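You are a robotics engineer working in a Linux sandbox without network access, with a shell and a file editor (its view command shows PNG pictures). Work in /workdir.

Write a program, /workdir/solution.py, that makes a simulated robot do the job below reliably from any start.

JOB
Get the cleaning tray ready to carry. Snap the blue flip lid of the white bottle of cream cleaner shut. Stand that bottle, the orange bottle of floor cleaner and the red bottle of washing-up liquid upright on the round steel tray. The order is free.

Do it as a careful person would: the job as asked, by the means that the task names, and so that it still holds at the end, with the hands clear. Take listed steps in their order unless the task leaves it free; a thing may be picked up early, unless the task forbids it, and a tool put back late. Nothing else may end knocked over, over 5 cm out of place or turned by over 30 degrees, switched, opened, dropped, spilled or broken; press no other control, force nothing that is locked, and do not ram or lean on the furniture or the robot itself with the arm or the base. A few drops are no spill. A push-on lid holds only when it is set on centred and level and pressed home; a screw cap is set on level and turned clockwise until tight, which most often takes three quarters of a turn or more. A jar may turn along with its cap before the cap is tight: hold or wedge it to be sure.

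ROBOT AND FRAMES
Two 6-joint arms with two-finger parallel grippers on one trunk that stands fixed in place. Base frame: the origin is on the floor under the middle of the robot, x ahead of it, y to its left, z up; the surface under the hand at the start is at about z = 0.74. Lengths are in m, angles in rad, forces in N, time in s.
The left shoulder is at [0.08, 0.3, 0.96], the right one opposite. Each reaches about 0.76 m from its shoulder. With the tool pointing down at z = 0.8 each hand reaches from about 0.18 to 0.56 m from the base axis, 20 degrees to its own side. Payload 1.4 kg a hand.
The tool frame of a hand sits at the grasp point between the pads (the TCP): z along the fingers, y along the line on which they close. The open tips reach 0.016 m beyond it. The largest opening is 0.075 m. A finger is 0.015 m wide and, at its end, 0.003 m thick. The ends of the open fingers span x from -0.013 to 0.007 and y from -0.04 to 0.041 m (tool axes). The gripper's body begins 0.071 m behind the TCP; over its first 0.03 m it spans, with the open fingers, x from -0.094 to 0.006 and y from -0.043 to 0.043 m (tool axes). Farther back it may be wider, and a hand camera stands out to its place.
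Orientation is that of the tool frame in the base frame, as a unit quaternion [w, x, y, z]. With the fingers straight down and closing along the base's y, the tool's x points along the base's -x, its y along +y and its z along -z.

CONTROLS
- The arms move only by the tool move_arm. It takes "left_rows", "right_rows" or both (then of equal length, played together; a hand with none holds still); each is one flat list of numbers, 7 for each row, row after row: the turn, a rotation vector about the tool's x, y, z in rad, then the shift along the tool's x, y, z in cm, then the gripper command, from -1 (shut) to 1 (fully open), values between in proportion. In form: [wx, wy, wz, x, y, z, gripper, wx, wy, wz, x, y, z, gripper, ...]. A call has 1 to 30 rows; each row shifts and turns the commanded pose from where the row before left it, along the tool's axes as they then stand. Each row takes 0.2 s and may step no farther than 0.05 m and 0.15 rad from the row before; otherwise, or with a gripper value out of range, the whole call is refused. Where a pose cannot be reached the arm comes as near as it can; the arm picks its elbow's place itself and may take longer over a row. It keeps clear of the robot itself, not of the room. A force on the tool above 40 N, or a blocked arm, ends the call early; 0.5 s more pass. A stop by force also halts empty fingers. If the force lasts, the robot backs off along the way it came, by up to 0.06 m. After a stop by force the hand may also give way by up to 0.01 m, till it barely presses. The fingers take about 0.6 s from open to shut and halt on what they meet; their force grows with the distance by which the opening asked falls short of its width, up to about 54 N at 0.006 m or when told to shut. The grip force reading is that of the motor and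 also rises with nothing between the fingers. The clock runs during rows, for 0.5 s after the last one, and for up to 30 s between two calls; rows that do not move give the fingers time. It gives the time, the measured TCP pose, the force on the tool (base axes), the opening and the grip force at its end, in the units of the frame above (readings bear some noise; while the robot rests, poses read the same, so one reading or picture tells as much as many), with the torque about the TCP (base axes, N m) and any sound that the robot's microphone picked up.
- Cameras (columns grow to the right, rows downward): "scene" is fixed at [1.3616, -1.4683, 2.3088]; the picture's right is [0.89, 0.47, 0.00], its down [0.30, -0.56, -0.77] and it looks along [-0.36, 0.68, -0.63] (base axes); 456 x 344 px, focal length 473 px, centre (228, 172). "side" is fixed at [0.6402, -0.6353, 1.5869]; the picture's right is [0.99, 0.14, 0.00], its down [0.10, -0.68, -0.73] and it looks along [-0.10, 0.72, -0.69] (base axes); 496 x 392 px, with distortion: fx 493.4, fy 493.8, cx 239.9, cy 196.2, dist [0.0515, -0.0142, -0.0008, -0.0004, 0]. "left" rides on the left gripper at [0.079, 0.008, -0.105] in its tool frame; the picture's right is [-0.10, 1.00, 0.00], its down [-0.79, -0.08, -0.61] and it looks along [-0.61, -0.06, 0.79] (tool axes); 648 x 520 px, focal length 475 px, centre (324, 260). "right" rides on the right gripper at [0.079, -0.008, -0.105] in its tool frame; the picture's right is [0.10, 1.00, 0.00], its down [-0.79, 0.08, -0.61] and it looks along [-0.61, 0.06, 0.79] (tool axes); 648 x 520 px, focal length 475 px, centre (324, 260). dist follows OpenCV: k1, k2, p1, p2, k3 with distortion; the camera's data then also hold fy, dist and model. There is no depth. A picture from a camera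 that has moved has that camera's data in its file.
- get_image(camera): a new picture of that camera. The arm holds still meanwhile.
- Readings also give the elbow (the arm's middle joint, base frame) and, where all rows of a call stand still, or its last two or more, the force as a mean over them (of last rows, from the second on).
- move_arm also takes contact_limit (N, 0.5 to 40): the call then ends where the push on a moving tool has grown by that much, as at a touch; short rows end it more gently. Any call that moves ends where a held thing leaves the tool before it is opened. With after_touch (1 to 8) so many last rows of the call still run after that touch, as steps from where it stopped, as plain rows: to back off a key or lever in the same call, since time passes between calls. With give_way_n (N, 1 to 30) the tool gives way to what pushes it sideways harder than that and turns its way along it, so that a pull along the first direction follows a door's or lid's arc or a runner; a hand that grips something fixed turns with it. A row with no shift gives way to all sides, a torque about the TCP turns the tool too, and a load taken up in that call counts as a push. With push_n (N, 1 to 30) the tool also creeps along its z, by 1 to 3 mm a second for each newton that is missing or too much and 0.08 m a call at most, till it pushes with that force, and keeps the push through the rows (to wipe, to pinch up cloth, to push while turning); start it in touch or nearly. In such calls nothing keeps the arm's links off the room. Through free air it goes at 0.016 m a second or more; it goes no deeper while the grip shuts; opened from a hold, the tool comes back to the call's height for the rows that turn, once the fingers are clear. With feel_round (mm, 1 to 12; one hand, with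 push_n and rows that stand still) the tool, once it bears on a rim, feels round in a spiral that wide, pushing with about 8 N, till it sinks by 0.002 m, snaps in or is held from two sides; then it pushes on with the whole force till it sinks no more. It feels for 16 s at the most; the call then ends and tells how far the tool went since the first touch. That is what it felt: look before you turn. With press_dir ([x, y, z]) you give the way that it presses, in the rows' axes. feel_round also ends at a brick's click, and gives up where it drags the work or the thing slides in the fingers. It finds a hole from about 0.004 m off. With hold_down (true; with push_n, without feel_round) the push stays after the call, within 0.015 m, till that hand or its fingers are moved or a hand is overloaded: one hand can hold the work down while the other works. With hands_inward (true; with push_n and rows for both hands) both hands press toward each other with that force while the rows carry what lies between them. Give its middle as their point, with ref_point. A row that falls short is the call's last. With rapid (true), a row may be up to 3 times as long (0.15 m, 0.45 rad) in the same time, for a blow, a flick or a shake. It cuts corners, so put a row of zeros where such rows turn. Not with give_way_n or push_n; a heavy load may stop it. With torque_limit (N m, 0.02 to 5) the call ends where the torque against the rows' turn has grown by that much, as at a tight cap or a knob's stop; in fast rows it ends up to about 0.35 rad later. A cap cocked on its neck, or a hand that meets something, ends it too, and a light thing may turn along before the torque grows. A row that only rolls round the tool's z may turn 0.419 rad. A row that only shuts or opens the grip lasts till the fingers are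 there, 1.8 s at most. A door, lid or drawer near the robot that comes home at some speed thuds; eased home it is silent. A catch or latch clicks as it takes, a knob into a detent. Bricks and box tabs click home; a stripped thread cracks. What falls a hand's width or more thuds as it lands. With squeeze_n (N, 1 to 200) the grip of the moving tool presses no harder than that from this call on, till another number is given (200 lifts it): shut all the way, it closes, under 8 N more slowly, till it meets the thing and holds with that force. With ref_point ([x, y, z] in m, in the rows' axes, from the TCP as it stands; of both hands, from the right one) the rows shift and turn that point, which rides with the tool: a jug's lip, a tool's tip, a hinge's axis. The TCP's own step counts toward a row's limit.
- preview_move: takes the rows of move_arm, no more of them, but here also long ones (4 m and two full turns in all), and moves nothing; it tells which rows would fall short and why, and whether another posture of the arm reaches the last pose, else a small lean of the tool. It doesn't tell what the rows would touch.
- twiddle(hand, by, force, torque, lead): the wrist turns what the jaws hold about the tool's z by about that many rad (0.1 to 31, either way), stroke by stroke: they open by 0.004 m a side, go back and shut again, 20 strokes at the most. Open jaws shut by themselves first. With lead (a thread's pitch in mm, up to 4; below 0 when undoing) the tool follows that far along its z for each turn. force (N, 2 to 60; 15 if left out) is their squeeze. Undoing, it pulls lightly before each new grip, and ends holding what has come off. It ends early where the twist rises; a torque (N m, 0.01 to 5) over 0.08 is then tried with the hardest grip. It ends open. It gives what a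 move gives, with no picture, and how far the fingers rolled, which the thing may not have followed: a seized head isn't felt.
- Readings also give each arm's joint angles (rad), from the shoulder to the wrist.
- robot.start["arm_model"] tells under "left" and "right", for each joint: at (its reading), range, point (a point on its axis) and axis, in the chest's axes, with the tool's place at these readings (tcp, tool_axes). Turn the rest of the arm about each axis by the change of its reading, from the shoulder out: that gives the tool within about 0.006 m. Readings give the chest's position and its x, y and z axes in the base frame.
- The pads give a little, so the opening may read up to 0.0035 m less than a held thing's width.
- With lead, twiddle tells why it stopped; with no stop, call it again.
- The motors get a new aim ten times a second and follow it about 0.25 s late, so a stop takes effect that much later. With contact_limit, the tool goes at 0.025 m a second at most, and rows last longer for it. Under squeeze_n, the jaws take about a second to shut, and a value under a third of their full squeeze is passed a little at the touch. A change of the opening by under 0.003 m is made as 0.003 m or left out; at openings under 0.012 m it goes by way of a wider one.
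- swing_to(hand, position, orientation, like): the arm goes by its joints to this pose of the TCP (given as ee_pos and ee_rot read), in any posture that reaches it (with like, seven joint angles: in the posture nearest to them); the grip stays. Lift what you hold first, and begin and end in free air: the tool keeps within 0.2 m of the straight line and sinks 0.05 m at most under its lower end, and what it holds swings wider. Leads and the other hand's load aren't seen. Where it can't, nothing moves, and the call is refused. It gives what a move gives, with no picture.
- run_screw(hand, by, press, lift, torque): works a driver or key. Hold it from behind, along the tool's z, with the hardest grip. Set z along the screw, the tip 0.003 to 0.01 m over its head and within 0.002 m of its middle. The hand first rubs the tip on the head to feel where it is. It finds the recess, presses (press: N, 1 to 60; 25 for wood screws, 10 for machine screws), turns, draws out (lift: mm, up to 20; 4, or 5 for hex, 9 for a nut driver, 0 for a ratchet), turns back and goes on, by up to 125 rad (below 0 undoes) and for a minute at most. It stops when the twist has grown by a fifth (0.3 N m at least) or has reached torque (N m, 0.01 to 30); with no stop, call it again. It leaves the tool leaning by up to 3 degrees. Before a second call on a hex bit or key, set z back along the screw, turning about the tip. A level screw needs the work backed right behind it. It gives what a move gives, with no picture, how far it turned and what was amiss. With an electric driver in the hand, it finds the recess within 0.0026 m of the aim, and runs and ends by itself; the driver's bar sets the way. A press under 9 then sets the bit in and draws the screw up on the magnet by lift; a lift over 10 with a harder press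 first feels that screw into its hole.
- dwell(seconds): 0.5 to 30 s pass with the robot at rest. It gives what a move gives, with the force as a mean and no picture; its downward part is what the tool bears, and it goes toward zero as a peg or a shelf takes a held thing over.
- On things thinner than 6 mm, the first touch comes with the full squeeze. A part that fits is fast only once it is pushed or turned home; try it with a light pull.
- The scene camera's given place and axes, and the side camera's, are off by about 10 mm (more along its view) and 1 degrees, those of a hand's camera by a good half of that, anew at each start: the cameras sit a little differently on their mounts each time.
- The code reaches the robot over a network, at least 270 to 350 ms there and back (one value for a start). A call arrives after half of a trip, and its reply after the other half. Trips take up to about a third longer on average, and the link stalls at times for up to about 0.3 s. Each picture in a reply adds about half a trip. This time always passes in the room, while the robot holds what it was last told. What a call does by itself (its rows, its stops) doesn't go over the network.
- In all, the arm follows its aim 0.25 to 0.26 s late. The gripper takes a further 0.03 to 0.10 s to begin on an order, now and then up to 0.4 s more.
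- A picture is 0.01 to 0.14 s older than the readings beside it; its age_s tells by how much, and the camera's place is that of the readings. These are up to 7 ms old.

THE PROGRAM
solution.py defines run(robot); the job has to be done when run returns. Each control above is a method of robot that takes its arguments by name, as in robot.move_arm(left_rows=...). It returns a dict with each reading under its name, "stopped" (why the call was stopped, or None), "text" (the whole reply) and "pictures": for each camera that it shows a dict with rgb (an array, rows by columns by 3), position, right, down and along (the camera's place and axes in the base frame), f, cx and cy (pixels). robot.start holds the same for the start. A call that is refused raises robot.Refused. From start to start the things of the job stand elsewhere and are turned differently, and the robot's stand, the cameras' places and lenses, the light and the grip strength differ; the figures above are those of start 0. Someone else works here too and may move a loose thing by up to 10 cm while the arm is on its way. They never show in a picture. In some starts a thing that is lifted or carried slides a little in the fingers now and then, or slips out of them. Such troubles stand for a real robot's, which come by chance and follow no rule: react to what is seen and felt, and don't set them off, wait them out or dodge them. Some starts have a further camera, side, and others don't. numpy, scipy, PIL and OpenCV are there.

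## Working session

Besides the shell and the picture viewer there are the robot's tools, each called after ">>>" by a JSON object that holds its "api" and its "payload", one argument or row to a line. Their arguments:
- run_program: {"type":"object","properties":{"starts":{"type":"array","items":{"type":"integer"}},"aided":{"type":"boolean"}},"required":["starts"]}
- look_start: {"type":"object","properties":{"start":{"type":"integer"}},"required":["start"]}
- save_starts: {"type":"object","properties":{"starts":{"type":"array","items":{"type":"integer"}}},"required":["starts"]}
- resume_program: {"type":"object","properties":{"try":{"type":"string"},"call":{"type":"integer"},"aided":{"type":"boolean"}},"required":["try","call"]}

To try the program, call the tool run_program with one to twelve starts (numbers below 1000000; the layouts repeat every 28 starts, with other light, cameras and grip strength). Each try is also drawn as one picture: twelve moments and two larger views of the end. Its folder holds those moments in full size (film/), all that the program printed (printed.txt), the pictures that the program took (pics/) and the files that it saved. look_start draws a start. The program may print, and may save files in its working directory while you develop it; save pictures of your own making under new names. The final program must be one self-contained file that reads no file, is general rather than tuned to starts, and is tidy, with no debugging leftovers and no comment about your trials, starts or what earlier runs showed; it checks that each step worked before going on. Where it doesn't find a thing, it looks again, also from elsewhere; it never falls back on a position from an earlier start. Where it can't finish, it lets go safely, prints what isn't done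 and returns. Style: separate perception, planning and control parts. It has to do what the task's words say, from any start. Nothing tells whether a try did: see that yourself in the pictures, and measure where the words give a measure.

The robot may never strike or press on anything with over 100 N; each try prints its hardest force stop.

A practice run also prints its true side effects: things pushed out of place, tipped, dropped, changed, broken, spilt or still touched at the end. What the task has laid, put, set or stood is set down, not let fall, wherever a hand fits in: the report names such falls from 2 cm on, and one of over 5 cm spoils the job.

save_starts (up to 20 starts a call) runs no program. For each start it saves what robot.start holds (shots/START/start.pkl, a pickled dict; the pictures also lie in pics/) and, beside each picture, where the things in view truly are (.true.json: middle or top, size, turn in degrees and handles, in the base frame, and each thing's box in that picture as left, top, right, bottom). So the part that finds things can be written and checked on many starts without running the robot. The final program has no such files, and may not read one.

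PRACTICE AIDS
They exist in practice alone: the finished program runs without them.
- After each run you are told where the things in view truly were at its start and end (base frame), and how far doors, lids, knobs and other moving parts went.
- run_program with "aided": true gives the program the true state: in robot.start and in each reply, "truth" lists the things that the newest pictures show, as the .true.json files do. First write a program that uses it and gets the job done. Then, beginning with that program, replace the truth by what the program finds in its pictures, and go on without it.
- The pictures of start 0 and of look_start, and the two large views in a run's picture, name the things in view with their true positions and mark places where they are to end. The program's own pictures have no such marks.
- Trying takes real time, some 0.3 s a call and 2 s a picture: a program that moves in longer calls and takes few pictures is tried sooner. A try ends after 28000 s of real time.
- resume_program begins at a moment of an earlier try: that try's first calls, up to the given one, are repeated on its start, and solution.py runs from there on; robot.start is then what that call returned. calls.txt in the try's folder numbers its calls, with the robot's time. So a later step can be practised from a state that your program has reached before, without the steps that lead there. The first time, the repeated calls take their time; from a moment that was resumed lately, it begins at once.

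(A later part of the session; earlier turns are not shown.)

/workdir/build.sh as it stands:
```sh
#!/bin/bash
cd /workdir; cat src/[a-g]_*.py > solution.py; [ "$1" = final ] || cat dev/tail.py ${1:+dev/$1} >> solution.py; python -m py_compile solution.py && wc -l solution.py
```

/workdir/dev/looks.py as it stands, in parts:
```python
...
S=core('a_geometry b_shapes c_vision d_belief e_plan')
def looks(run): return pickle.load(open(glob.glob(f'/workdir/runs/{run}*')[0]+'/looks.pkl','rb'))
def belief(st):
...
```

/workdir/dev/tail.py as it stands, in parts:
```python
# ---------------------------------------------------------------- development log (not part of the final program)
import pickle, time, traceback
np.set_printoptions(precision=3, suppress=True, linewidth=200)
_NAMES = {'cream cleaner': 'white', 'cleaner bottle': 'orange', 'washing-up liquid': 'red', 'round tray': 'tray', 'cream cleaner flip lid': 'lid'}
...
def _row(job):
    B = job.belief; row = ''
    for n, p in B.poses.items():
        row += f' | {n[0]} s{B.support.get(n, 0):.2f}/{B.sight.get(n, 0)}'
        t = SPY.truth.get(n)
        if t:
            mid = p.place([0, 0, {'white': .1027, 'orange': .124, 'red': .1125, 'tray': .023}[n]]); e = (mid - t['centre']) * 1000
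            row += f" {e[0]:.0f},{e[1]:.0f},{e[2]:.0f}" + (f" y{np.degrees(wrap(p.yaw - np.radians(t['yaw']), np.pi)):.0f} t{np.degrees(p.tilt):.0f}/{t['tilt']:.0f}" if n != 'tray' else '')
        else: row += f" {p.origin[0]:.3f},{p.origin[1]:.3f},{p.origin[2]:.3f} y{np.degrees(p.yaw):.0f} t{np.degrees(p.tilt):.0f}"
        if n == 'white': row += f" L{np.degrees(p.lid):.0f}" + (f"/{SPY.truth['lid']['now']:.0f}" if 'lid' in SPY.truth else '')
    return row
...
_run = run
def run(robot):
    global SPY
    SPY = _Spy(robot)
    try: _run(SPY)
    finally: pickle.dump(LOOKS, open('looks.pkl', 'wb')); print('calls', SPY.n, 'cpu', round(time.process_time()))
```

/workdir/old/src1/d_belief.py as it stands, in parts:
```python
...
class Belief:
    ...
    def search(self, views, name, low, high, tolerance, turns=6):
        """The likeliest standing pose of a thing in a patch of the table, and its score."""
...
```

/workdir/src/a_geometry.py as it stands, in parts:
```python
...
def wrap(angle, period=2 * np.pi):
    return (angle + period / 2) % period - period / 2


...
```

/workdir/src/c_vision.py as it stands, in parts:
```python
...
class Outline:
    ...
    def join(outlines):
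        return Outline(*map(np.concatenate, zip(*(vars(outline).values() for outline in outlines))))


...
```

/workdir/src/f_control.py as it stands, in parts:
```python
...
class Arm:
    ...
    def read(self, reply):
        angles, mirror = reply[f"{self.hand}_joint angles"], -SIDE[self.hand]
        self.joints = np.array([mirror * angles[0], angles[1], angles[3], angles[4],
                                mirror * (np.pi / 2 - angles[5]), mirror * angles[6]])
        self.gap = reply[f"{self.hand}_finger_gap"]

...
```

>>> {"api": "run_program", "payload": {
  "starts": [0],
  "aided": true
}}

```text
start 0: the program ran to its end; ended at 459 s after 414 calls; force stops 0; side effects: none; picture: runs/024_start0/film.png
truly, at the start (base frame, m): cream cleaner flip lid middle [0.463, 0.045, 0.964], turned to 110.0 degrees (shut 0.0, open 150.0); cream cleaner middle [0.476, 0.018, 0.843], turned 25.0 degrees; round tray middle [0.67, -0.132, 0.763], turned -62.0 degrees; cleaner bottle middle [0.547, 0.12, 0.864], turned 38.0 degrees; washing-up liquid middle [0.784, 0.207, 0.852], turned 82.0 degrees; lid middle [0.547, 0.12, 0.979], turned 38.0 degrees
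truly, at the end (base frame, m): cream cleaner flip lid middle [0.716, -0.106, 0.954], turned to -0.0 degrees (shut 0.0, open 150.0); cream cleaner middle [0.716, -0.105, 0.847], turned -28.0 degrees; round tray middle [0.67, -0.132, 0.763], turned -62.0 degrees; cleaner bottle middle [0.67, -0.179, 0.868], turned 7.0 degrees; washing-up liquid middle [0.627, -0.096, 0.856], turned 55.0 degrees; lid middle [0.67, -0.179, 0.983], turned 7.0 degrees
truly, parts that move: cream cleaner flip lid turns from 0 (shut) to 150 (open) degrees: 110 at the start, -0 to 110 on the way, -0 at the end
/-0 | o s0.69/331 2,-4,-1 y1 t0/0 | r s0.66/248 6,-4,0 y0 t0/0 | t s0.85/251 2,-4,-1 | off [ 0  0 -2]  0.7s
#295 t=333 set_down gap 0.0378
#298 t=339 load 10->0 gap 0.0378 off [ 1.246 -0.924  4.469] F [-0.7, 0.7, -9.0]
#305 t=348 withdraw 
  #317 look sdlr | w s0.73/387 4,-5,-1 y1 t0/0 L0/-0 | o s0.69/428 2,-4,-0 y-0 t0/0 | r s0.66/248 6,-4,0 y0 t0/0 | t s0.84/378 2,-4,-1  0.5s
   plan_deliveries ['red', np.False_, 0.0] 0s
#317 t=358 transfer red left pick [ 0.79   0.202  0.946 -0.133  0.215] place [ 0.626 -0.102  0.949 -0.618  0.215] worry 0.00 0.00
  #326 look sdlr | w s0.73/382 4,-5,-1 y0 t0/0 L0/-0 | o s0.68/354 2,-4,-1 y-0 t0/0 | r s0.67/340 6,-5,0 y0 t0/0 | t s0.85/333 2,-4,-1  0.6s
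  #334 look sdlr | w s0.79/256 3,-6,-1 y0 t0/0 L0/-0 | o s0.71/278 2,-4,-1 y0 t0/0 | r s0.71/268 6,-4,0 y0 t0/0 | t s0.84/290 2,-4,-1 | off [ 4 -6  4]  0.5s
  #340 look sdl | w s0.86/155 4,-6,-1 y1 t0/0 L0/-0 | o s0.76/215 2,-5,-1 y0 t0/0 | r s0.62/313 6,-4,0 y0 t0/0 | t s0.85/178 2,-4,-1 | off [2 0 7]  0.5s
  #347 look l | w s0.00/0 4,-6,-1 y1 t0/0 L0/-0 | o s0.00/0 2,-5,-1 y0 t0/0 | r s0.59/128 7,-3,0 y0 t0/0 | t s0.00/0 2,-4,-1 | off [-2 -1  1]  0.1s
#348 t=394 load 0->5 gap 0.0299 off [-1.636  0.1    1.835] F [0.5, -0.6, 1.3]
  #357 look sdlr | w s0.79/256 4,-6,-1 y0 t0/0 L0/-0 | o s0.73/290 2,-5,-1 y-0 t0/0 | r s0.57/233 6,-3,-0 y0 t2/1 | t s0.85/290 2,-4,-1 | off [  0   1 -13]  0.6s
#357 t=400 put 
  #363 look sdlr | w s0.79/256 4,-6,-1 y0 t0/0 L0/-0 | o s0.75/290 2,-4,-1 y0 t0/0 | r s0.56/222 5,-1,-1 y5 t0/1 | t s0.84/290 2,-4,-1 | off [  0  -1 -11]  0.5s
  #371 look sdlr | w s0.78/312 4,-6,-1 y-0 t0/0 L0/-0 | o s0.72/290 2,-4,-1 y0 t0/0 | r s0.61/213 5,-2,-2 y4 t1/1 | t s0.83/290 2,-4,-1 | off [ 2 -3  2]  0.6s
  #379 look sdlr | w s0.75/256 4,-5,-1 y-0 t0/0 L0/-0 | o s0.70/337 2,-4,-1 y0 t0/0 | r s0.63/267 3,-4,-1 y-1 t0/0 | t s0.83/272 2,-4,-1 | off [-3 -4  0]  0.5s
  #386 look sdlr | w s0.80/218 4,-5,-1 y0 t0/0 L0/-0 | o s0.66/319 2,-4,-1 y0 t0/0 | r s0.62/251 3,-4,-2 y-0 t0/0 | t s0.84/267 2,-4,-1 | off [-2  1  1]  0.5s
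  #394 look sdlr | w s0.80/267 4,-5,-1 y1 t0/0 L0/-0 | o s0.64/332 3,-4,-1 y0 t0/0 | r s0.61/234 3,-4,-0 y-1 t1/0 | t s0.82/267 3,-4,-1 | off [1 0 1]  0.6s
#394 t=434 set_down gap 0.0299
#397 t=440 load 5->0 gap 0.0299 off [1.908 0.388 4.949] F [-9.2, 6.8, -2.3]
#402 t=446 withdraw 
  #414 look sdlr | w s0.78/315 4,-5,-1 y1 t0/0 L0/-0 | o s0.71/376 2,-4,-1 y0 t0/0 | r s0.68/363 4,-4,-0 y-0 t0/0 | t s0.80/333 3,-4,-1  0.6s
Done.
calls 414 cpu 58
```

View /workdir/runs/024_start0/film.png

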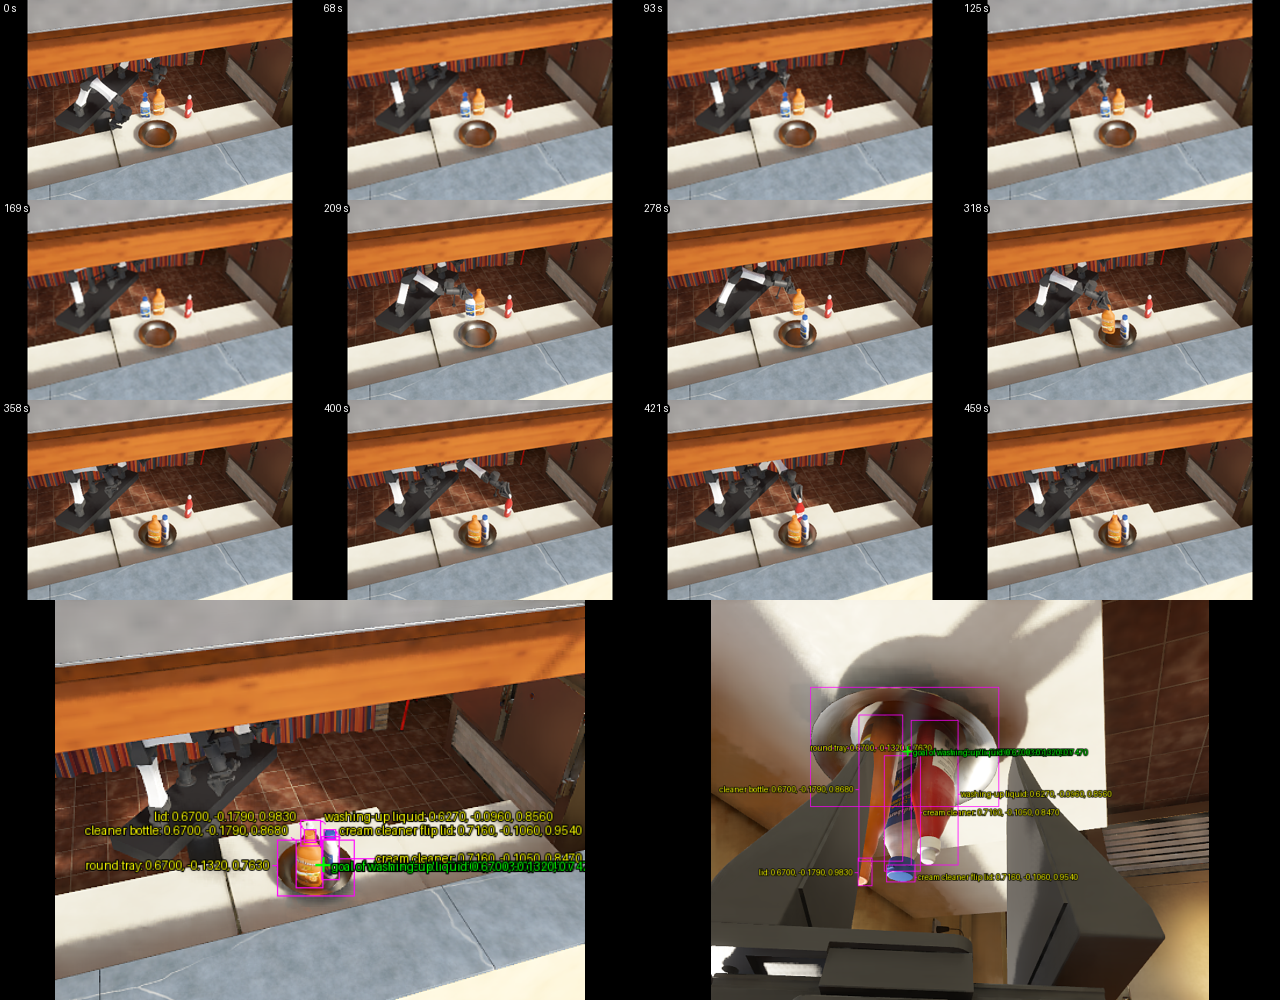

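```bash
cd /workdir && head -48 runs/024_start0/printed.txt | sed -E 's/ t0\/0//g' | cut -c1-200
```

```text
#10 t=12 survey 
  #45 look sdlr | w s0.80/427 2,-0,-1 y0 L108/110 | o s0.68/297 3,0,-1 y0 | r s0.73/296 4,-1,-0 y-3 | t s0.91/328 2,-1,-1  0.6s
#45 t=68 shut_lid 
   plan_press ['left', -0.59, 0.85, 0.0] 0s
  #54 look sdlr | w s0.80/426 3,-0,-1 y0 L108/110 | o s0.68/296 4,0,-1 y0 | r s0.67/395 5,-1,-0 y-3 | t s0.90/318 2,-2,-1 | off [1 0 1]  0.6s
  #62 look sdlr | w s0.81/525 3,-1,-1 y0 L108/110 | o s0.67/363 4,-1,-1 y0 | r s0.72/406 5,-2,-0 y-3 | t s0.89/373 3,-2,-1 | off [-2 -1  1]  0.7s
  #68 look sdl | w s0.78/354 3,-1,-1 y0 L108/110 | o s0.63/263 4,-0,-1 y0 | r s0.68/216 6,-1,-0 y-2 | t s0.92/307 3,-2,-1 | off [ 0 -1 -1]  0.5s
  #74 look sdl | w s0.82/350 3,-1,-1 y0 L108/110 | o s0.66/247 5,-0,-1 y-0 | r s0.67/213 6,-1,-0 y-2 | t s0.91/304 3,-2,-1 | off [ 0 -1  1]  0.4s
  #84 look sdl | w s0.79/351 4,-1,-1 y1 L78/79 | o s0.65/236 5,0,-1 y-0 | r s0.68/216 6,-1,-0 y-2 | t s0.92/306 3,-2,-1 | off [ 1  1 -1]  0.5s
  #93 look sdl | w s0.73/346 4,-1,-1 y0 L51/53 | o s0.69/210 5,0,-1 y-0 | r s0.68/215 6,-1,-0 y-1 | t s0.92/304 3,-2,-1 | off [ 0 -1  1]  0.5s
  #102 look sdl | w s0.70/296 3,-1,-1 y-0 L20/22 | o s0.67/204 5,0,-1 y-0 | r s0.67/216 6,-0,-0 y-1 | t s0.92/300 3,-1,-1 | off [0 0 1]  0.4s
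  #108 look sdl | w s0.70/293 3,-0,-1 y-0 L7/9 | o s0.67/202 5,0,-1 y-0 | r s0.67/215 6,-0,-0 y-1 | t s0.93/298 3,-1,-1 | off [ 0 -1  1]  0.5s
   #114 !! ['heard: click']
#114 t=141 load 12->0 gap 0.0 off [-1.57   1.553 -7.02 ] F [-0.9, 1.1, 9.3]
  #125 look sdl | w s0.72/286 4,-0,-1 y-1 L0/-0 | o s0.66/194 5,0,-1 y-0 | r s0.66/214 6,-0,-0 y-1 | t s0.92/303 3,-1,-1 | off [ 0  0 -2]  0.5s
#125 t=150 withdraw 
  #134 look sdlr | w s0.81/457 3,-0,-1 y-1 L0/-0 | o s0.65/384 5,0,-1 y-0 | r s0.74/410 6,-1,-0 y-1 | t s0.91/372 3,-1,-1  0.6s
   plan_deliveries ['white', np.False_, 0.02] 5s
#134 t=159 transfer white right pick [0.48  0.018 0.942 0.94  0.162] place [ 0.718 -0.108  0.946  0.038  0.162] worry 0.00 0.01
  #147 look sdlr | w s0.77/356 3,-1,-1 y-1 L0/-0 | o s0.64/314 4,-1,-1 y-0 | r s0.72/371 6,-1,-0 y-1 | t s0.91/295 3,-2,-1 | off [-1  1 -5]  0.6s
  #153 look sdr | w s0.67/256 3,-1,-1 y-1 L0/-0 | o s0.67/194 4,-1,-1 y-0 | r s0.69/265 5,-2,-0 y-1 | t s0.91/239 2,-2,-1 | off [-1 -1 -3]  0.4s
  #158 look r | w s0.62/130 2,-1,-1 y-1 L0/-0 | o s0.00/0 4,-1,-1 y-0 | r s0.61/52 5,-2,-0 y-1 | t s0.00/0 2,-3,-1 | off [1 0 1]  0.1s
#159 t=194 load 0->6 gap 0.0423 off [0.59  0.484 0.34 ] F [-3.0, -2.0, 1.0]
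  #169 look sdlr | w s0.68/298 2,-1,-0 y-1 t2/2 L0/-0 | o s0.64/295 3,-1,-0 y-0 | r s0.73/395 5,-2,0 y-1 | t s0.91/270 2,-2,-1 | off [-2 -1 -9]  0.6s
#169 t=201 put 
  #177 look sdlr | w s0.64/264 3,-2,-1 y-1 t1/1 L0/-0 | o s0.63/267 4,-1,-0 y-0 | r s0.71/344 5,-2,0 y-1 | t s0.89/295 2,-3,-1 | off [-4  1  8]  0.7s
  #185 look sdlr | w s0.61/247 3,-5,-0 y-1 L0/-0 | o s0.68/170 4,-2,-0 y-0 | r s0.71/344 5,-3,0 y-1 | t s0.85/298 2,-3,-1 | off [-2 -3  2]  0.6s
  #192 look sdlr | w s0.65/231 3,-5,-0 y-0 t0/1 L0/-0 | o s0.48/195 4,-2,-0 y-0 | r s0.72/331 5,-3,0 y-1 | t s0.87/290 2,-3,-1 | off [-1  1  1]  0.6s
  #200 look sdlr | w s0.67/244 3,-4,0 y1 L0/-0 | o s0.56/206 4,-2,-0 y-1 | r s0.71/344 5,-3,0 y-1 | t s0.86/266 2,-4,-1 | off [1 0 0]  0.6s
#200 t=231 set_down gap 0.0423
#203 t=237 load 6->0 gap 0.0423 off [ 0.591 -0.319  3.549] F [6.9, 3.0, -4.3]
#209 t=245 withdraw 
  #221 look sdlr | w s0.79/302 3,-4,-1 y0 L0/-0 | o s0.65/344 4,-2,-0 y-0 | r s0.74/390 5,-3,0 y-1 | t s0.87/413 2,-3,-1  0.7s
   plan_deliveries ['orange', np.False_, 0.0] 2s
#221 t=255 transfer orange right pick [0.551 0.118 0.981 0.713 0.35 ] place [ 0.668 -0.182  0.984  0.187  0.35 ] worry 0.00 0.00
  #233 look sdlr | w s0.79/345 3,-5,-1 y1 L0/-0 | o s0.68/376 4,-2,-0 y-0 | r s0.71/328 5,-3,0 y-1 | t s0.89/304 2,-3,-1 | off [-1  0 -4]  0.5s
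  #239 look sdr | w s0.87/216 3,-5,-1 y1 L0/-0 | o s0.67/255 4,-2,-0 y-0 | r s0.71/271 5,-3,0 y-1 | t s0.91/200 2,-3,-1 | off [-1 -1  0]  0.4s
  #244 look r | w s0.00/0 3,-5,-1 y1 L0/-0 | o s0.73/100 4,-2,-0 y-0 | r s0.80/52 5,-3,0 y-1 | t s0.00/0 2,-3,-1 | off [0 0 1]  0.1s
#245 t=287 load 0->10 gap 0.038 off [0.065 0.499 0.245] F [-4.0, -4.2, -0.1]
  #256 look sdlr | w s0.81/265 3,-5,-1 y1 L0/-0 | o s0.60/320 4,-2,-0 y0 t1/1 | r s0.69/297 5,-3,0 y-1 | t s0.87/277 2,-3,-1 | off [ -1   1 -14]  0.7s
#256 t=295 put 
  #263 look sdlr | w s0.85/227 4,-5,-1 y1 L0/-0 | o s0.68/320 4,-3,0 y-1 | r s0.67/244 6,-3,0 y-1 | t s0.86/263 3,-3,-1 | off [ 1  0 -1]  0.6s
  #271 look sdlr | w s0.81/289 4,-5,-1 y1 L0/-0 | o s0.71/332 3,-3,-0 y1 t1/1 | r s0.70/294 6,-4,0 y-0 | t s0.84/279 3,-3,-1 | off [ 1 -2  2]  0.7s
  #279 look sdlr | w s0.80/345 4,-5,-1 y1 L0/-0 | o s0.68/289 2,-3,-0 y0 | r s0.66/246 6,-3,0 y0 | t s0.85/247 2,-3,-1 | off [-2 -2  2]  0.6s
  #286 look sdlr | w s0.78/261 4,-5,-1 y1 L0/-0 | o s0.73/324 2,-5,-1 y0 | r s0.66/247 6,-4,0 y0 | t s0.86/275 2,-4,-1 | off [ 0  4 -1]  0.6s
  #295 look sdlr | w s0.78/362 4,-5,-1 y1 L0/-0 | o s0.69/331 2,-4,-1 y1 | r s0.66/248 6,-4,0 y0 | t s0.85/251 2,-4,-1 | off [ 0  0 -2]  0.7s
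#295 t=333 set_down gap 0.0378
#298 t=339 load 10->0 gap 0.0378 off [ 1.246 -0.924  4.469] F [-0.7, 0.7, -9.0]
```

```bash
cd /workdir && python - <<'E'
p='dev/tail.py';s=open(p).read()
s=s.replace("import pickle, time, traceback\n","""import pickle, time, traceback, builtins
_LOG = open('log.txt', 'w')
def print(*a):
    builtins.print(*a, file=_LOG, flush=True)
    if str(a[0])[:1] not in ' #': builtins.print(*a)
""")
s=s.replace("""    try: _run(SPY)
""","""    try: _run(SPY)
    except Exception: print('CRASH', traceback.format_exc()); raise
""")
s=s.replace("""f" y{np.degrees(wrap(p.yaw - np.radians(t['yaw']), np.pi)):.0f} t{np.degrees(p.tilt):.0f}/{t['tilt']:.0f}" if n != 'tray' else '')""","""f" y{np.degrees(wrap(p.yaw - np.radians(t['yaw']), np.pi)):.0f}" + (f" t{np.degrees(p.tilt):.0f}/{t['tilt']:.0f}" if t['tilt'] > 1 or p.tilt > .03 else '') if n != 'tray' else '')""")
open(p,'w').write(s)
E
./build.sh
```

```text
1645 solution.py
```

>>> {"api": "run_program", "payload": {
  "starts": [1,2,3,4,5,6,7,8,9,10,11,12],
  "aided": true
}}

```text
start 1: the program ran to its end; ended at 569 s after 563 calls; force stops 0; side effects: none; picture: runs/025_start1/film.png
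truly, at the start (base frame, m): cream cleaner flip lid middle [0.501, -0.206, 0.964], turned to 110.0 degrees (shut 0.0, open 150.0); cream cleaner middle [0.489, -0.234, 0.843], turned -23.0 degrees; round tray middle [0.805, -0.112, 0.763], turned -56.0 degrees; cleaner bottle middle [0.543, 0.095, 0.864], turned 0.0 degrees; washing-up liquid middle [0.79, 0.233, 0.852], turned 69.0 degrees; lid middle [0.543, 0.095, 0.979], turned 0.0 degrees
truly, at the end (base frame, m): cream cleaner flip lid middle [0.789, -0.068, 0.954], turned to -0.0 degrees (shut 0.0, open 150.0); cream cleaner middle [0.789, -0.068, 0.847], turned -64.0 degrees; round tray middle [0.805, -0.112, 0.763], turned -56.0 degrees; cleaner bottle middle [0.809, -0.165, 0.868], turned 30.0 degrees; washing-up liquid middle [0.738, -0.114, 0.856], turned 90.0 degrees
truly, parts that move: cream cleaner flip lid turns from 0 (shut) to 150 (open) degrees: 110 at the start, -0 to 110 on the way, -0 at the end
Done.
calls 563 cpu 70

start 2: the program ran to its end; ended at 514 s after 449 calls; force stops 6, the hardest at 42 N; side effects: floor cleaner/cap is still touched; picture: runs/025_start2/film.png
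truly, at the start (base frame, m): cream cleaner flip lid middle [0.484, -0.121, 0.964], turned to 110.0 degrees (shut 0.0, open 150.0); cream cleaner middle [0.457, -0.135, 0.843], turned -62.0 degrees; round tray middle [0.812, 0.139, 0.763], turned -149.0 degrees; cleaner bottle middle [0.52, 0.041, 0.864], turned -108.0 degrees; washing-up liquid middle [0.414, 0.237, 0.852], turned -136.0 degrees; lid middle [0.52, 0.041, 0.979], turned -108.0 degrees
truly, at the end (base frame, m): cream cleaner flip lid middle [0.457, -0.135, 0.95], turned to -0.0 degrees (shut 0.0, open 150.0); cream cleaner middle [0.457, -0.135, 0.843], turned -62.0 degrees; round tray middle [0.804, 0.144, 0.763], turned -147.0 degrees; cleaner bottle middle [0.804, 0.18, 0.869], turned -76.0 degrees; washing-up liquid middle [0.414, 0.237, 0.852], turned -136.0 degrees; lid middle [0.808, 0.18, 0.984], turned -76.0 degrees
truly, parts that move: cream cleaner flip lid turns from 0 (shut) to 150 (open) degrees: 110 at the start, 0 to 110 on the way, -0 at the end
Trouble: the left arm stopped: stopped (left hand): the force on the tool passed its limit at 40 N (the readings are from after the stop); the commanded pose is now the measured one.
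Trouble: the left arm stopped: stopped (left hand): the force on the tool passed its limit at 40 N (the readings are from after the stop); the commanded pose is now the measured one.
Trouble: the left arm stopped: stopped (left hand): the force on the tool passed its limit at 42 N (the readings are from after the stop); the commanded pose is now the measured one.
Trouble: the left arm stopped: stopped (left hand): the force on the tool passed its limit at 40 N (the readings are from after the stop); the commanded pose is now the measured one.
Trouble: not where it was: orange.
Trouble: the left arm stopped: stopped (left hand): the force on the tool passed its limit at 40 N (the readings are from after the stop); the commanded pose is now the measured one.
Trouble: the left arm stopped: stopped (left hand): the force on the tool passed its limit at 40 N (the readings are from after the stop); the commanded pose is now the measured one.
calls 449 cpu 77

start 3: the program ran to its end; ended at 510 s after 470 calls; force stops 0; side effects: washing up liquid is still touched; picture: runs/025_start3/film.png
truly, at the start (base frame, m): cream cleaner flip lid middle [0.54, 0.011, 0.964], turned to 110.0 degrees (shut 0.0, open 150.0); cream cleaner middle [0.532, 0.04, 0.843], turned -166.0 degrees; round tray middle [0.757, -0.26, 0.763], turned -58.0 degrees; cleaner bottle middle [0.581, 0.139, 0.864], turned -62.0 degrees; washing-up liquid middle [0.771, 0.192, 0.852], turned -72.0 degrees; lid middle [0.581, 0.139, 0.979], turned -62.0 degrees
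truly, at the end (base frame, m): cream cleaner flip lid middle [0.807, -0.242, 0.954], turned to -0.0 degrees (shut 0.0, open 150.0); cream cleaner middle [0.806, -0.243, 0.847], turned 146.0 degrees; round tray middle [0.757, -0.26, 0.763], turned -58.0 degrees; cleaner bottle middle [0.581, 0.139, 0.864], turned -62.0 degrees; washing-up liquid middle [0.744, 0.175, 0.875], turned -83.0 degrees; lid middle [0.581, 0.139, 0.979], turned -62.0 degrees
truly, parts that move: cream cleaner flip lid turns from 0 (shut) to 150 (open) degrees: 110 at the start, -0 to 110 on the way, -0 at the end
Trouble: no clear way for the left hand.
Trouble: no clear way for the left hand.
Trouble: no clear way for the left hand.
Trouble: no clear way for the left hand.
Trouble: no clear way for the left hand.
Trouble: no clear way for the left hand.
calls 470 cpu 76

start 4: the program ran to its end; ended at 489 s after 483 calls; force stops 0; side effects: none; picture: runs/025_start4/film.png
truly, at the start (base frame, m): cream cleaner flip lid middle [0.399, 0.338, 0.964], turned to 110.0 degrees (shut 0.0, open 150.0); cream cleaner middle [0.424, 0.356, 0.843], turned 126.0 degrees; round tray middle [0.574, 0.713, 0.763], turned -121.0 degrees; cleaner bottle middle [0.317, 0.603, 0.864], turned 139.0 degrees; washing-up liquid middle [0.294, 0.744, 0.852], turned 55.0 degrees; lid middle [0.317, 0.603, 0.979], turned 139.0 degrees
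truly, at the end (base frame, m): cream cleaner flip lid middle [0.566, 0.776, 0.954], turned to -0.0 degrees (shut 0.0, open 150.0); cream cleaner middle [0.567, 0.776, 0.847], turned -170.0 degrees; round tray middle [0.574, 0.713, 0.763], turned -121.0 degrees; cleaner bottle middle [0.624, 0.698, 0.868], turned 78.0 degrees; washing-up liquid middle [0.533, 0.694, 0.856], turned 30.0 degrees; lid middle [0.624, 0.698, 0.983], turned 78.0 degrees
truly, parts that move: cream cleaner flip lid turns from 0 (shut) to 150 (open) degrees: 110 at the start, -0 to 110 on the way, -0 at the end
Trouble: the left arm stopped: stopped (left hand): the held thing left the tool; the commanded pose is now the measured one.
Done.
calls 483 cpu 71

start 5: the program ran to its end; ended at 536 s after 512 calls; force stops 6, the hardest at 40 N; side effects: floor cleaner/cap is still touched; picture: runs/025_start5/film.png
truly, at the start (base frame, m): cream cleaner flip lid middle [0.552, -0.272, 0.964], turned to 110.0 degrees (shut 0.0, open 150.0); cream cleaner middle [0.532, -0.249, 0.843], turned -138.0 degrees; round tray middle [0.782, -0.021, 0.763], turned 12.0 degrees; cleaner bottle middle [0.495, -0.043, 0.864], turned -88.0 degrees; washing-up liquid middle [0.592, 0.217, 0.852], turned 178.0 degrees; lid middle [0.495, -0.043, 0.979], turned -88.0 degrees
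truly, at the end (base frame, m): cream cleaner flip lid middle [0.532, -0.249, 0.95], turned to -0.0 degrees (shut 0.0, open 150.0); cream cleaner middle [0.532, -0.249, 0.843], turned -138.0 degrees; round tray middle [0.766, -0.036, 0.763], turned 10.0 degrees; cleaner bottle middle [0.779, -0.073, 0.869], turned -104.0 degrees; washing-up liquid middle [0.592, 0.217, 0.852], turned 178.0 degrees; lid middle [0.782, -0.072, 0.984], turned -104.0 degrees
truly, parts that move: cream cleaner flip lid turns from 0 (shut) to 150 (open) degrees: 110 at the start, -0 to 110 on the way, -0 at the end
Trouble: the right arm stopped: stopped (right hand): the force on the tool passed its limit at 40 N (the readings are from after the stop); the commanded pose is now the measured one.
Trouble: the right arm stopped: stopped (right hand): the arm was blocked; the commanded pose is now the measured one.
Trouble: the right arm stopped: stopped (right hand): the force on the tool passed its limit at 40 N (the readings are from after the stop); the commanded pose is now the measured one.
Trouble: the right arm stopped: stopped (right hand): the force on the tool passed its limit at 40 N (the readings are from after the stop); the commanded pose is now the measured one.
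Trouble: the right arm stopped: stopped (right hand): the force on the tool passed its limit at 40 N (the readings are from after the stop); the commanded pose is now the measured one.
Trouble: the right arm stopped: stopped (right hand): the force on the tool passed its limit at 40 N (the readings are from after the stop); the commanded pose is now the measured one.
Trouble: the right arm stopped: stopped (right hand): the force on the tool passed its limit at 40 N (the readings are from after the stop); the commanded pose is now the measured one.
calls 512 cpu 83

start 6: the program ran to its end; ended at 613 s after 559 calls; force stops 0; side effects: none; picture: runs/025_start6/film.png
truly, at the start (base frame, m): cream cleaner flip lid middle [0.699, -0.25, 0.964], turned to 110.0 degrees (shut 0.0, open 150.0); cream cleaner middle [0.67, -0.257, 0.843], turned -78.0 degrees; round tray middle [0.713, 0.1, 0.763], turned 162.0 degrees; cleaner bottle middle [0.467, -0.103, 0.864], turned -43.0 degrees; washing-up liquid middle [0.329, 0.013, 0.852], turned 47.0 degrees; lid middle [0.467, -0.103, 0.979], turned -43.0 degrees
truly, at the end (base frame, m): cream cleaner flip lid middle [0.682, 0.135, 0.954], turned to -0.0 degrees (shut 0.0, open 150.0); cream cleaner middle [0.682, 0.136, 0.847], turned 1.0 degrees; round tray middle [0.713, 0.1, 0.763], turned 162.0 degrees; cleaner bottle middle [0.696, 0.053, 0.868], turned -24.0 degrees; washing-up liquid middle [0.766, 0.114, 0.856], turned 89.0 degrees; lid middle [0.696, 0.053, 0.983], turned -24.0 degrees
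truly, parts that move: cream cleaner flip lid turns from 0 (shut) to 150 (open) degrees: 110 at the start, 0 to 110.1 on the way, -0 at the end
Done.
calls 559 cpu 76

start 7: the program ran to its end; ended at 580 s after 549 calls; force stops 4, the hardest at 40 N; side effects: floor cleaner/cap is still touched; picture: runs/025_start7/film.png
truly, at the start (base frame, m): cream cleaner flip lid middle [0.478, -0.079, 0.964], turned to 110.0 degrees (shut 0.0, open 150.0); cream cleaner middle [0.479, -0.049, 0.843], turned 178.0 degrees; round tray middle [0.8, -0.131, 0.763], turned 96.0 degrees; cleaner bottle middle [0.595, 0.148, 0.864], turned -33.0 degrees; washing-up liquid middle [0.806, 0.378, 0.852], turned 0.0 degrees; lid middle [0.595, 0.148, 0.979], turned -33.0 degrees
truly, at the end (base frame, m): cream cleaner flip lid middle [0.79, -0.073, 0.954], turned to -0.0 degrees (shut 0.0, open 150.0); cream cleaner middle [0.79, -0.073, 0.847], turned 176.0 degrees; round tray middle [0.8, -0.131, 0.763], turned 96.0 degrees; cleaner bottle middle [0.805, -0.139, 1.03], turned -104.0 degrees; washing-up liquid middle [0.806, 0.378, 0.852], turned 0.0 degrees; lid middle [0.786, -0.141, 1.144], turned -104.0 degrees
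truly, parts that move: cream cleaner flip lid turns from 0 (shut) to 150 (open) degrees: 110 at the start, -0 to 110 on the way, -0 at the end
Trouble: the right arm stopped: stopped (right hand): the force on the tool passed its limit at 40 N (the readings are from after the stop); the commanded pose is now the measured one.
Trouble: the right arm stopped: stopped (right hand): the force on the tool passed its limit at 40 N (the readings are from after the stop); the commanded pose is now the measured one.
Trouble: the right arm stopped: stopped (right hand): the force on the tool passed its limit at 40 N (the readings are from after the stop); the commanded pose is now the measured one.
Trouble: the right arm stopped: stopped (right hand): the force on the tool passed its limit at 40 N (the readings are from after the stop); the commanded pose is now the measured one.
Trouble: the right arm stopped: stopped (right hand): the arm was blocked; the commanded pose is now the measured one.
Trouble: the right arm refused a move: it found no way there; nothing moved.
calls 549 cpu 78

start 8: the program ran to its end; ended at 612 s after 565 calls; force stops 7, the hardest at 40 N; side effects: floor cleaner/cap is still touched; picture: runs/025_start8/film.png
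truly, at the start (base frame, m): cream cleaner flip lid middle [0.504, 0.051, 0.964], turned to 110.0 degrees (shut 0.0, open 150.0); cream cleaner middle [0.478, 0.035, 0.843], turned -59.0 degrees; round tray middle [0.742, 0.09, 0.763], turned -98.0 degrees; cleaner bottle middle [0.38, 0.227, 0.864], turned 23.0 degrees; washing-up liquid middle [0.354, 0.358, 0.852], turned -44.0 degrees; lid middle [0.38, 0.227, 0.979], turned 23.0 degrees
truly, at the end (base frame, m): cream cleaner flip lid middle [0.769, 0.052, 0.954], turned to -0.0 degrees (shut 0.0, open 150.0); cream cleaner middle [0.769, 0.052, 0.847], turned -40.0 degrees; round tray middle [0.741, 0.091, 0.763], turned -98.0 degrees; cleaner bottle middle [0.72, 0.142, 0.869], turned -13.0 degrees; washing-up liquid middle [0.685, 0.076, 0.856], turned -72.0 degrees; lid middle [0.724, 0.146, 0.985], turned -13.0 degrees
truly, parts that move: cream cleaner flip lid turns from 0 (shut) to 150 (open) degrees: 110 at the start, -0 to 110 on the way, -0 at the end
Trouble: the left arm stopped: stopped (left hand): the force on the tool passed its limit at 40 N (the readings are from after the stop); the commanded pose is now the measured one.
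Trouble: the left arm stopped: stopped (left hand): the force on the tool passed its limit at 40 N (the readings are from after the stop); the commanded pose is now the measured one.
Trouble: the left arm stopped: stopped (left hand): the force on the tool passed its limit at 40 N (the readings are from after the stop); the commanded pose is now the measured one.
Trouble: the left arm stopped: stopped (left hand): the force on the tool passed its limit at 40 N (the readings are from after the stop); the commanded pose is now the measured one.
Trouble: the left arm stopped: stopped (left hand): the force on the tool passed its limit at 40 N (the readings are from after the stop); the commanded pose is now the measured one.
calls 565 cpu 78

start 9: the program ran to its end; ended at 546 s after 523 calls; force stops 0; side effects: none; picture: runs/025_start9/film.png
truly, at the start (base frame, m): cream cleaner flip lid middle [0.536, -0.276, 0.964], turned to 110.0 degrees (shut 0.0, open 150.0); cream cleaner middle [0.512, -0.257, 0.843], turned -128.0 degrees; round tray middle [0.754, -0.201, 0.763], turned 179.0 degrees; cleaner bottle middle [0.58, 0.029, 0.864], turned -173.0 degrees; washing-up liquid middle [0.573, 0.2, 0.852], turned 29.0 degrees; lid middle [0.58, 0.029, 0.979], turned -173.0 degrees
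truly, at the end (base frame, m): cream cleaner flip lid middle [0.801, -0.185, 0.954], turned to -0.0 degrees (shut 0.0, open 150.0); cream cleaner middle [0.801, -0.186, 0.847], turned -118.0 degrees; round tray middle [0.754, -0.201, 0.763], turned 179.0 degrees; cleaner bottle middle [0.726, -0.244, 0.868], turned 146.0 degrees; washing-up liquid middle [0.729, -0.154, 0.856], turned 8.0 degrees; lid middle [0.726, -0.244, 0.983], turned 146.0 degrees
truly, parts that move: cream cleaner flip lid turns from 0 (shut) to 150 (open) degrees: 110 at the start, -0 to 110 on the way, -0 at the end
Done.
calls 523 cpu 70

start 10: the program ran to its end; ended at 502 s after 483 calls; force stops 0; side effects: none; picture: runs/025_start10/film.png
truly, at the start (base frame, m): cream cleaner flip lid middle [0.325, 0.202, 0.964], turned to 110.0 degrees (shut 0.0, open 150.0); cream cleaner middle [0.315, 0.173, 0.843], turned -18.0 degrees; round tray middle [0.705, 0.09, 0.763], turned -33.0 degrees; cleaner bottle middle [0.49, 0.375, 0.864], turned -88.0 degrees; washing-up liquid middle [0.634, 0.482, 0.852], turned -28.0 degrees; lid middle [0.49, 0.375, 0.979], turned -88.0 degrees
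truly, at the end (base frame, m): cream cleaner flip lid middle [0.689, 0.139, 0.954], turned to -0.0 degrees (shut 0.0, open 150.0); cream cleaner middle [0.689, 0.139, 0.847], turned -1.0 degrees; round tray middle [0.705, 0.09, 0.763], turned -33.0 degrees; cleaner bottle middle [0.755, 0.071, 0.868], turned -103.0 degrees; washing-up liquid middle [0.67, 0.055, 0.857], turned -73.0 degrees
truly, parts that move: cream cleaner flip lid turns from 0 (shut) to 150 (open) degrees: 110 at the start, -0 to 110 on the way, -0 at the end
Trouble: the left arm stopped: stopped (left hand): the held thing left the tool; the commanded pose is now the measured one.
Done.
calls 483 cpu 66

start 11: the program ran to its end; ended at 751 s after 673 calls; force stops 0; side effects: floor cleaner/cap is still touched; picture: runs/025_start11/film.png
truly, at the start (base frame, m): cream cleaner flip lid middle [0.441, -0.288, 0.964], turned to 110.0 degrees (shut 0.0, open 150.0); cream cleaner middle [0.415, -0.272, 0.843], turned -121.0 degrees; round tray middle [0.822, -0.18, 0.763], turned 58.0 degrees; cleaner bottle middle [0.491, -0.16, 0.864], turned -5.0 degrees; washing-up liquid middle [0.556, 0.206, 0.852], turned -155.0 degrees; lid middle [0.491, -0.16, 0.979], turned -5.0 degrees
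truly, at the end (base frame, m): cream cleaner flip lid middle [0.821, -0.241, 0.954], turned to -0.0 degrees (shut 0.0, open 150.0); cream cleaner middle [0.821, -0.241, 0.847], turned -169.0 degrees; round tray middle [0.822, -0.18, 0.763], turned 58.0 degrees; cleaner bottle middle [0.543, -0.152, 0.881], turned -46.0 degrees; washing-up liquid middle [0.556, 0.206, 0.852], turned -155.0 degrees; lid middle [0.544, -0.151, 0.997], turned -46.0 degrees
truly, parts that move: cream cleaner flip lid turns from 0 (shut) to 150 (open) degrees: 110 at the start, 0 to 110 on the way, -0 at the end
Trouble: the right arm stopped: stopped (right hand): the held thing left the tool; the commanded pose is now the measured one.
Trouble: no clear way for the right hand.
Trouble: no clear way for the right hand.
Trouble: the right arm stopped: stopped (right hand): the held thing left the tool; the commanded pose is now the measured one.
Trouble: no clear way for the right hand.
Trouble: no clear way for the right hand.
calls 673 cpu 97

start 12: the program ran to its end; ended at 590 s after 556 calls; force stops 0; side effects: none; picture: runs/025_start12/film.png
truly, at the start (base frame, m): cream cleaner flip lid middle [0.529, -0.008, 0.964], turned to 110.0 degrees (shut 0.0, open 150.0); cream cleaner middle [0.507, 0.013, 0.843], turned -134.0 degrees; round tray middle [0.76, -0.301, 0.763], turned -29.0 degrees; cleaner bottle middle [0.612, 0.135, 0.864], turned -21.0 degrees; washing-up liquid middle [0.754, 0.182, 0.852], turned -24.0 degrees; lid middle [0.612, 0.135, 0.979], turned -21.0 degrees
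truly, at the end (base frame, m): cream cleaner flip lid middle [0.742, -0.242, 0.954], turned to -0.0 degrees (shut 0.0, open 150.0); cream cleaner middle [0.743, -0.242, 0.847], turned -162.0 degrees; round tray middle [0.76, -0.301, 0.763], turned -29.0 degrees; cleaner bottle middle [0.797, -0.325, 0.868], turned -74.0 degrees; washing-up liquid middle [0.716, -0.331, 0.856], turned -66.0 degrees
truly, parts that move: cream cleaner flip lid turns from 0 (shut) to 150 (open) degrees: 110 at the start, 0 to 110 on the way, -0 at the end
Done.
calls 556 cpu 78
```

```bash
cd /workdir && cat > rep.py <<'E'
"""rep.py run [from [to [things]]]: the dev log, with only some things' columns"""
import sys,glob,re
run=sys.argv[1];a=int(sys.argv[2]) if len(sys.argv)>2 else 0;b=int(sys.argv[3]) if len(sys.argv)>3 else 9999;th=sys.argv[4] if len(sys.argv)>4 else 'wort'
n=0
for l in open(glob.glob(f'/workdir/runs/{run}')[0]+'/log.txt'):
    l=l.rstrip();m=re.search(r'#(\d+)',l)
    if m:n=int(m.group(1))
    if not a<=n<=b: continue
    if ' look ' in l:
        if th=='-':continue
        l=' | '.join(p for k,p in enumerate(l.split(' | ')) if k==0 or p[0] in th and p[1]==' ' or p.startswith('off') or '[\'' in p)
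        l=re.sub(r' +\d+\.\ds$','',l)
    l=l.replace('(the readings are from after the stop)','').replace('; the commanded pose is now the measured one','').replace('the force on the tool passed its limit','force')
    print(l[:230])
E
for s in 2 5; do n=$(grep -m1 -B3 Trouble runs/025_start$s/log.txt | grep -o '#[0-9]*' | tail -1 | tr -d '#'); python rep.py 025_start$s $((n-85)) $((n+25)) ot; echo; done
```

```text
  #159 look sdlr | o s0.71/455 -3,-1,0 y1 | t s0.87/388 -2,-0,-1
  #169 look sdlr | o s0.72/436 -3,-1,0 y0 | t s0.88/306 -3,-0,-1 | off [-2  1 -2]
  #175 look sdl | o s0.69/330 -3,-1,0 y1 | t s0.90/242 -2,-0,-1 | off [-1  2  1]
  #180 look l | o s0.53/107 -3,-2,0 y1 | t s0.00/0 -2,-1,-2 | off [3 3 1]
  #184 look l | o s0.62/112 -3,-2,0 y2 | t s0.00/0 -2,-1,-2 | off [-1 -1 -1]
#185 t=227 load 0->10 gap 0.038 off [-0.591 -0.161 -1.357] F [1.9, 0.4, -0.4]
  #196 look sdlr | o s0.69/383 -3,-1,0 y-0 | t s0.88/302 -3,-0,-1 | off [ 0  0 -5]
#196 t=236 put
  #203 look sdlr | o s0.69/384 -3,-1,-0 y-0 t2/2 | t s0.87/290 -3,-1,-1 | off [ 0  1 -5]
  #211 look sdlr | o s0.67/376 -3,-1,-0 y2 | t s0.87/293 -3,-0,-1 | off [-1 -1  0]
  #219 look sdlr | o s0.71/376 -2,-1,-0 y1 | t s0.86/279 -3,0,-1 | off [ 1 -1 -5]
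  #226 look sdlr | o s0.70/374 -2,-0,0 y-0 t6/5 | t s0.85/279 -3,1,-1 | off [ -9  -1 -56]
  #236 look sdlr | o s0.66/358 -2,1,-0 y1 | t s0.86/276 -3,1,-1 | off [  4   0 -11]
   #237 !! ['stopped (left hand): force at 40 N ']
Trouble: the left arm stopped: stopped (left hand): force at 40 N .
  #242 look sdlr | o s0.68/347 -3,1,-1 y0 | t s0.87/277 -4,1,-2 | off [  1   1 -11]
#242 t=281 put
   #243 !! ['stopped (left hand): force at 40 N ']
Trouble: the left arm stopped: stopped (left hand): force at 40 N .
  #248 look sdlr | o s0.69/368 -3,0,-0 y-0 t4/4 | t s0.87/278 -4,1,-2 | off [-11  -7 -10]
#248 t=288 put
   #250 !! ['stopped (left hand): force at 42 N ']
Trouble: the left arm stopped: stopped (left hand): force at 42 N .
  #255 look sdlr | o s0.67/365 -2,0,-1 y0 t9/8 | t s0.83/278 -1,-1,-2 | off [-16   0 -62]
#255 t=296 put
   #256 !! ['stopped (left hand): force at 40 N ']
Trouble: the left arm stopped: stopped (left hand): force at 40 N .
  #261 look sdlr | o s0.67/372 -3,0,-1 y0 t9/8 | t s0.85/276 -3,-0,-2 | off [-18  -8 -62]
#261 t=302 put

  #137 look sdlr | o s0.68/481 2,-3,-0 y-0 | t s0.88/476 3,-2,-0
   plan_deliveries ['orange', np.False_, 0.38] 8s
#137 t=156 transfer orange right pick [ 0.498 -0.046  0.981  0.79   0.   ] place [ 0.782 -0.064  0.985  0.296  0.   ] worry 0.00 0.06
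  #150 look sdlr | o s0.65/353 2,-3,-0 y-0 | t s0.87/443 3,-2,-0
  #157 look sdr | o s0.60/324 2,-2,-0 y-0 | t s0.90/315 3,-2,-0 | off [-1 -1 -1]
  #163 look r | o s0.54/105 2,-2,-0 y-1 | t s0.00/0 3,-2,-0 | off [ 0 -1 -2]
#164 t=192 load 0->10 gap 0.0376 off [ 0.678 -1.375 -1.905] F [-1.1, -0.4, 0.9]
  #175 look sdlr | o s0.58/347 2,-3,0 y1 | t s0.88/443 3,-2,-0 | off [-1  0 -2]
#175 t=199 put
  #181 look sdlr | o s0.57/354 2,-2,0 y0 | t s0.87/424 3,-3,-0 | off [0 0 7]
  #189 look sdlr | o s0.57/361 3,-3,1 y-1 | t s0.85/388 3,-3,-0 | off [-1  1 -2]
  #197 look sdlr | o s0.64/351 3,-3,1 y0 | t s0.85/376 3,-3,-0 | off [ 0 -2 -1]
  #204 look sdlr | o s0.70/357 3,-2,1 y-0 t5/5 | t s0.85/365 3,-2,-0 | off [ -7  -2 -43]
  #214 look sdlr | o s0.61/365 3,-3,1 y-1 | t s0.83/362 3,-3,-0 | off [  0   2 -10]
#214 t=234 set_down gap 0.0376
   #216 !! ['stopped (right hand): force at 40 N ']
Trouble: the right arm stopped: stopped (right hand): force at 40 N .
  #221 look sdlr | o s0.62/351 3,-2,-0 y-2 t1/2 | t s0.83/358 3,-3,-1 | off [-1  1 -6]
#221 t=241 put
   #222 !! ['stopped (right hand): the arm was blocked']
Trouble: the right arm stopped: stopped (right hand): the arm was blocked.
  #227 look sdlr | o s0.65/359 2,-2,0 y-1 t3/3 | t s0.84/362 3,-2,-1 | off [-14  -1  -5]
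#227 t=247 put
   #229 !! ['stopped (right hand): force at 40 N ']
Trouble: the right arm stopped: stopped (right hand): force at 40 N .
  #234 look sdlr | o s0.64/360 3,-3,-1 y-1 t6/6 | t s0.83/376 3,-3,-1 | off [-21  -1 -60] ['tray']
#234 t=254 put
```

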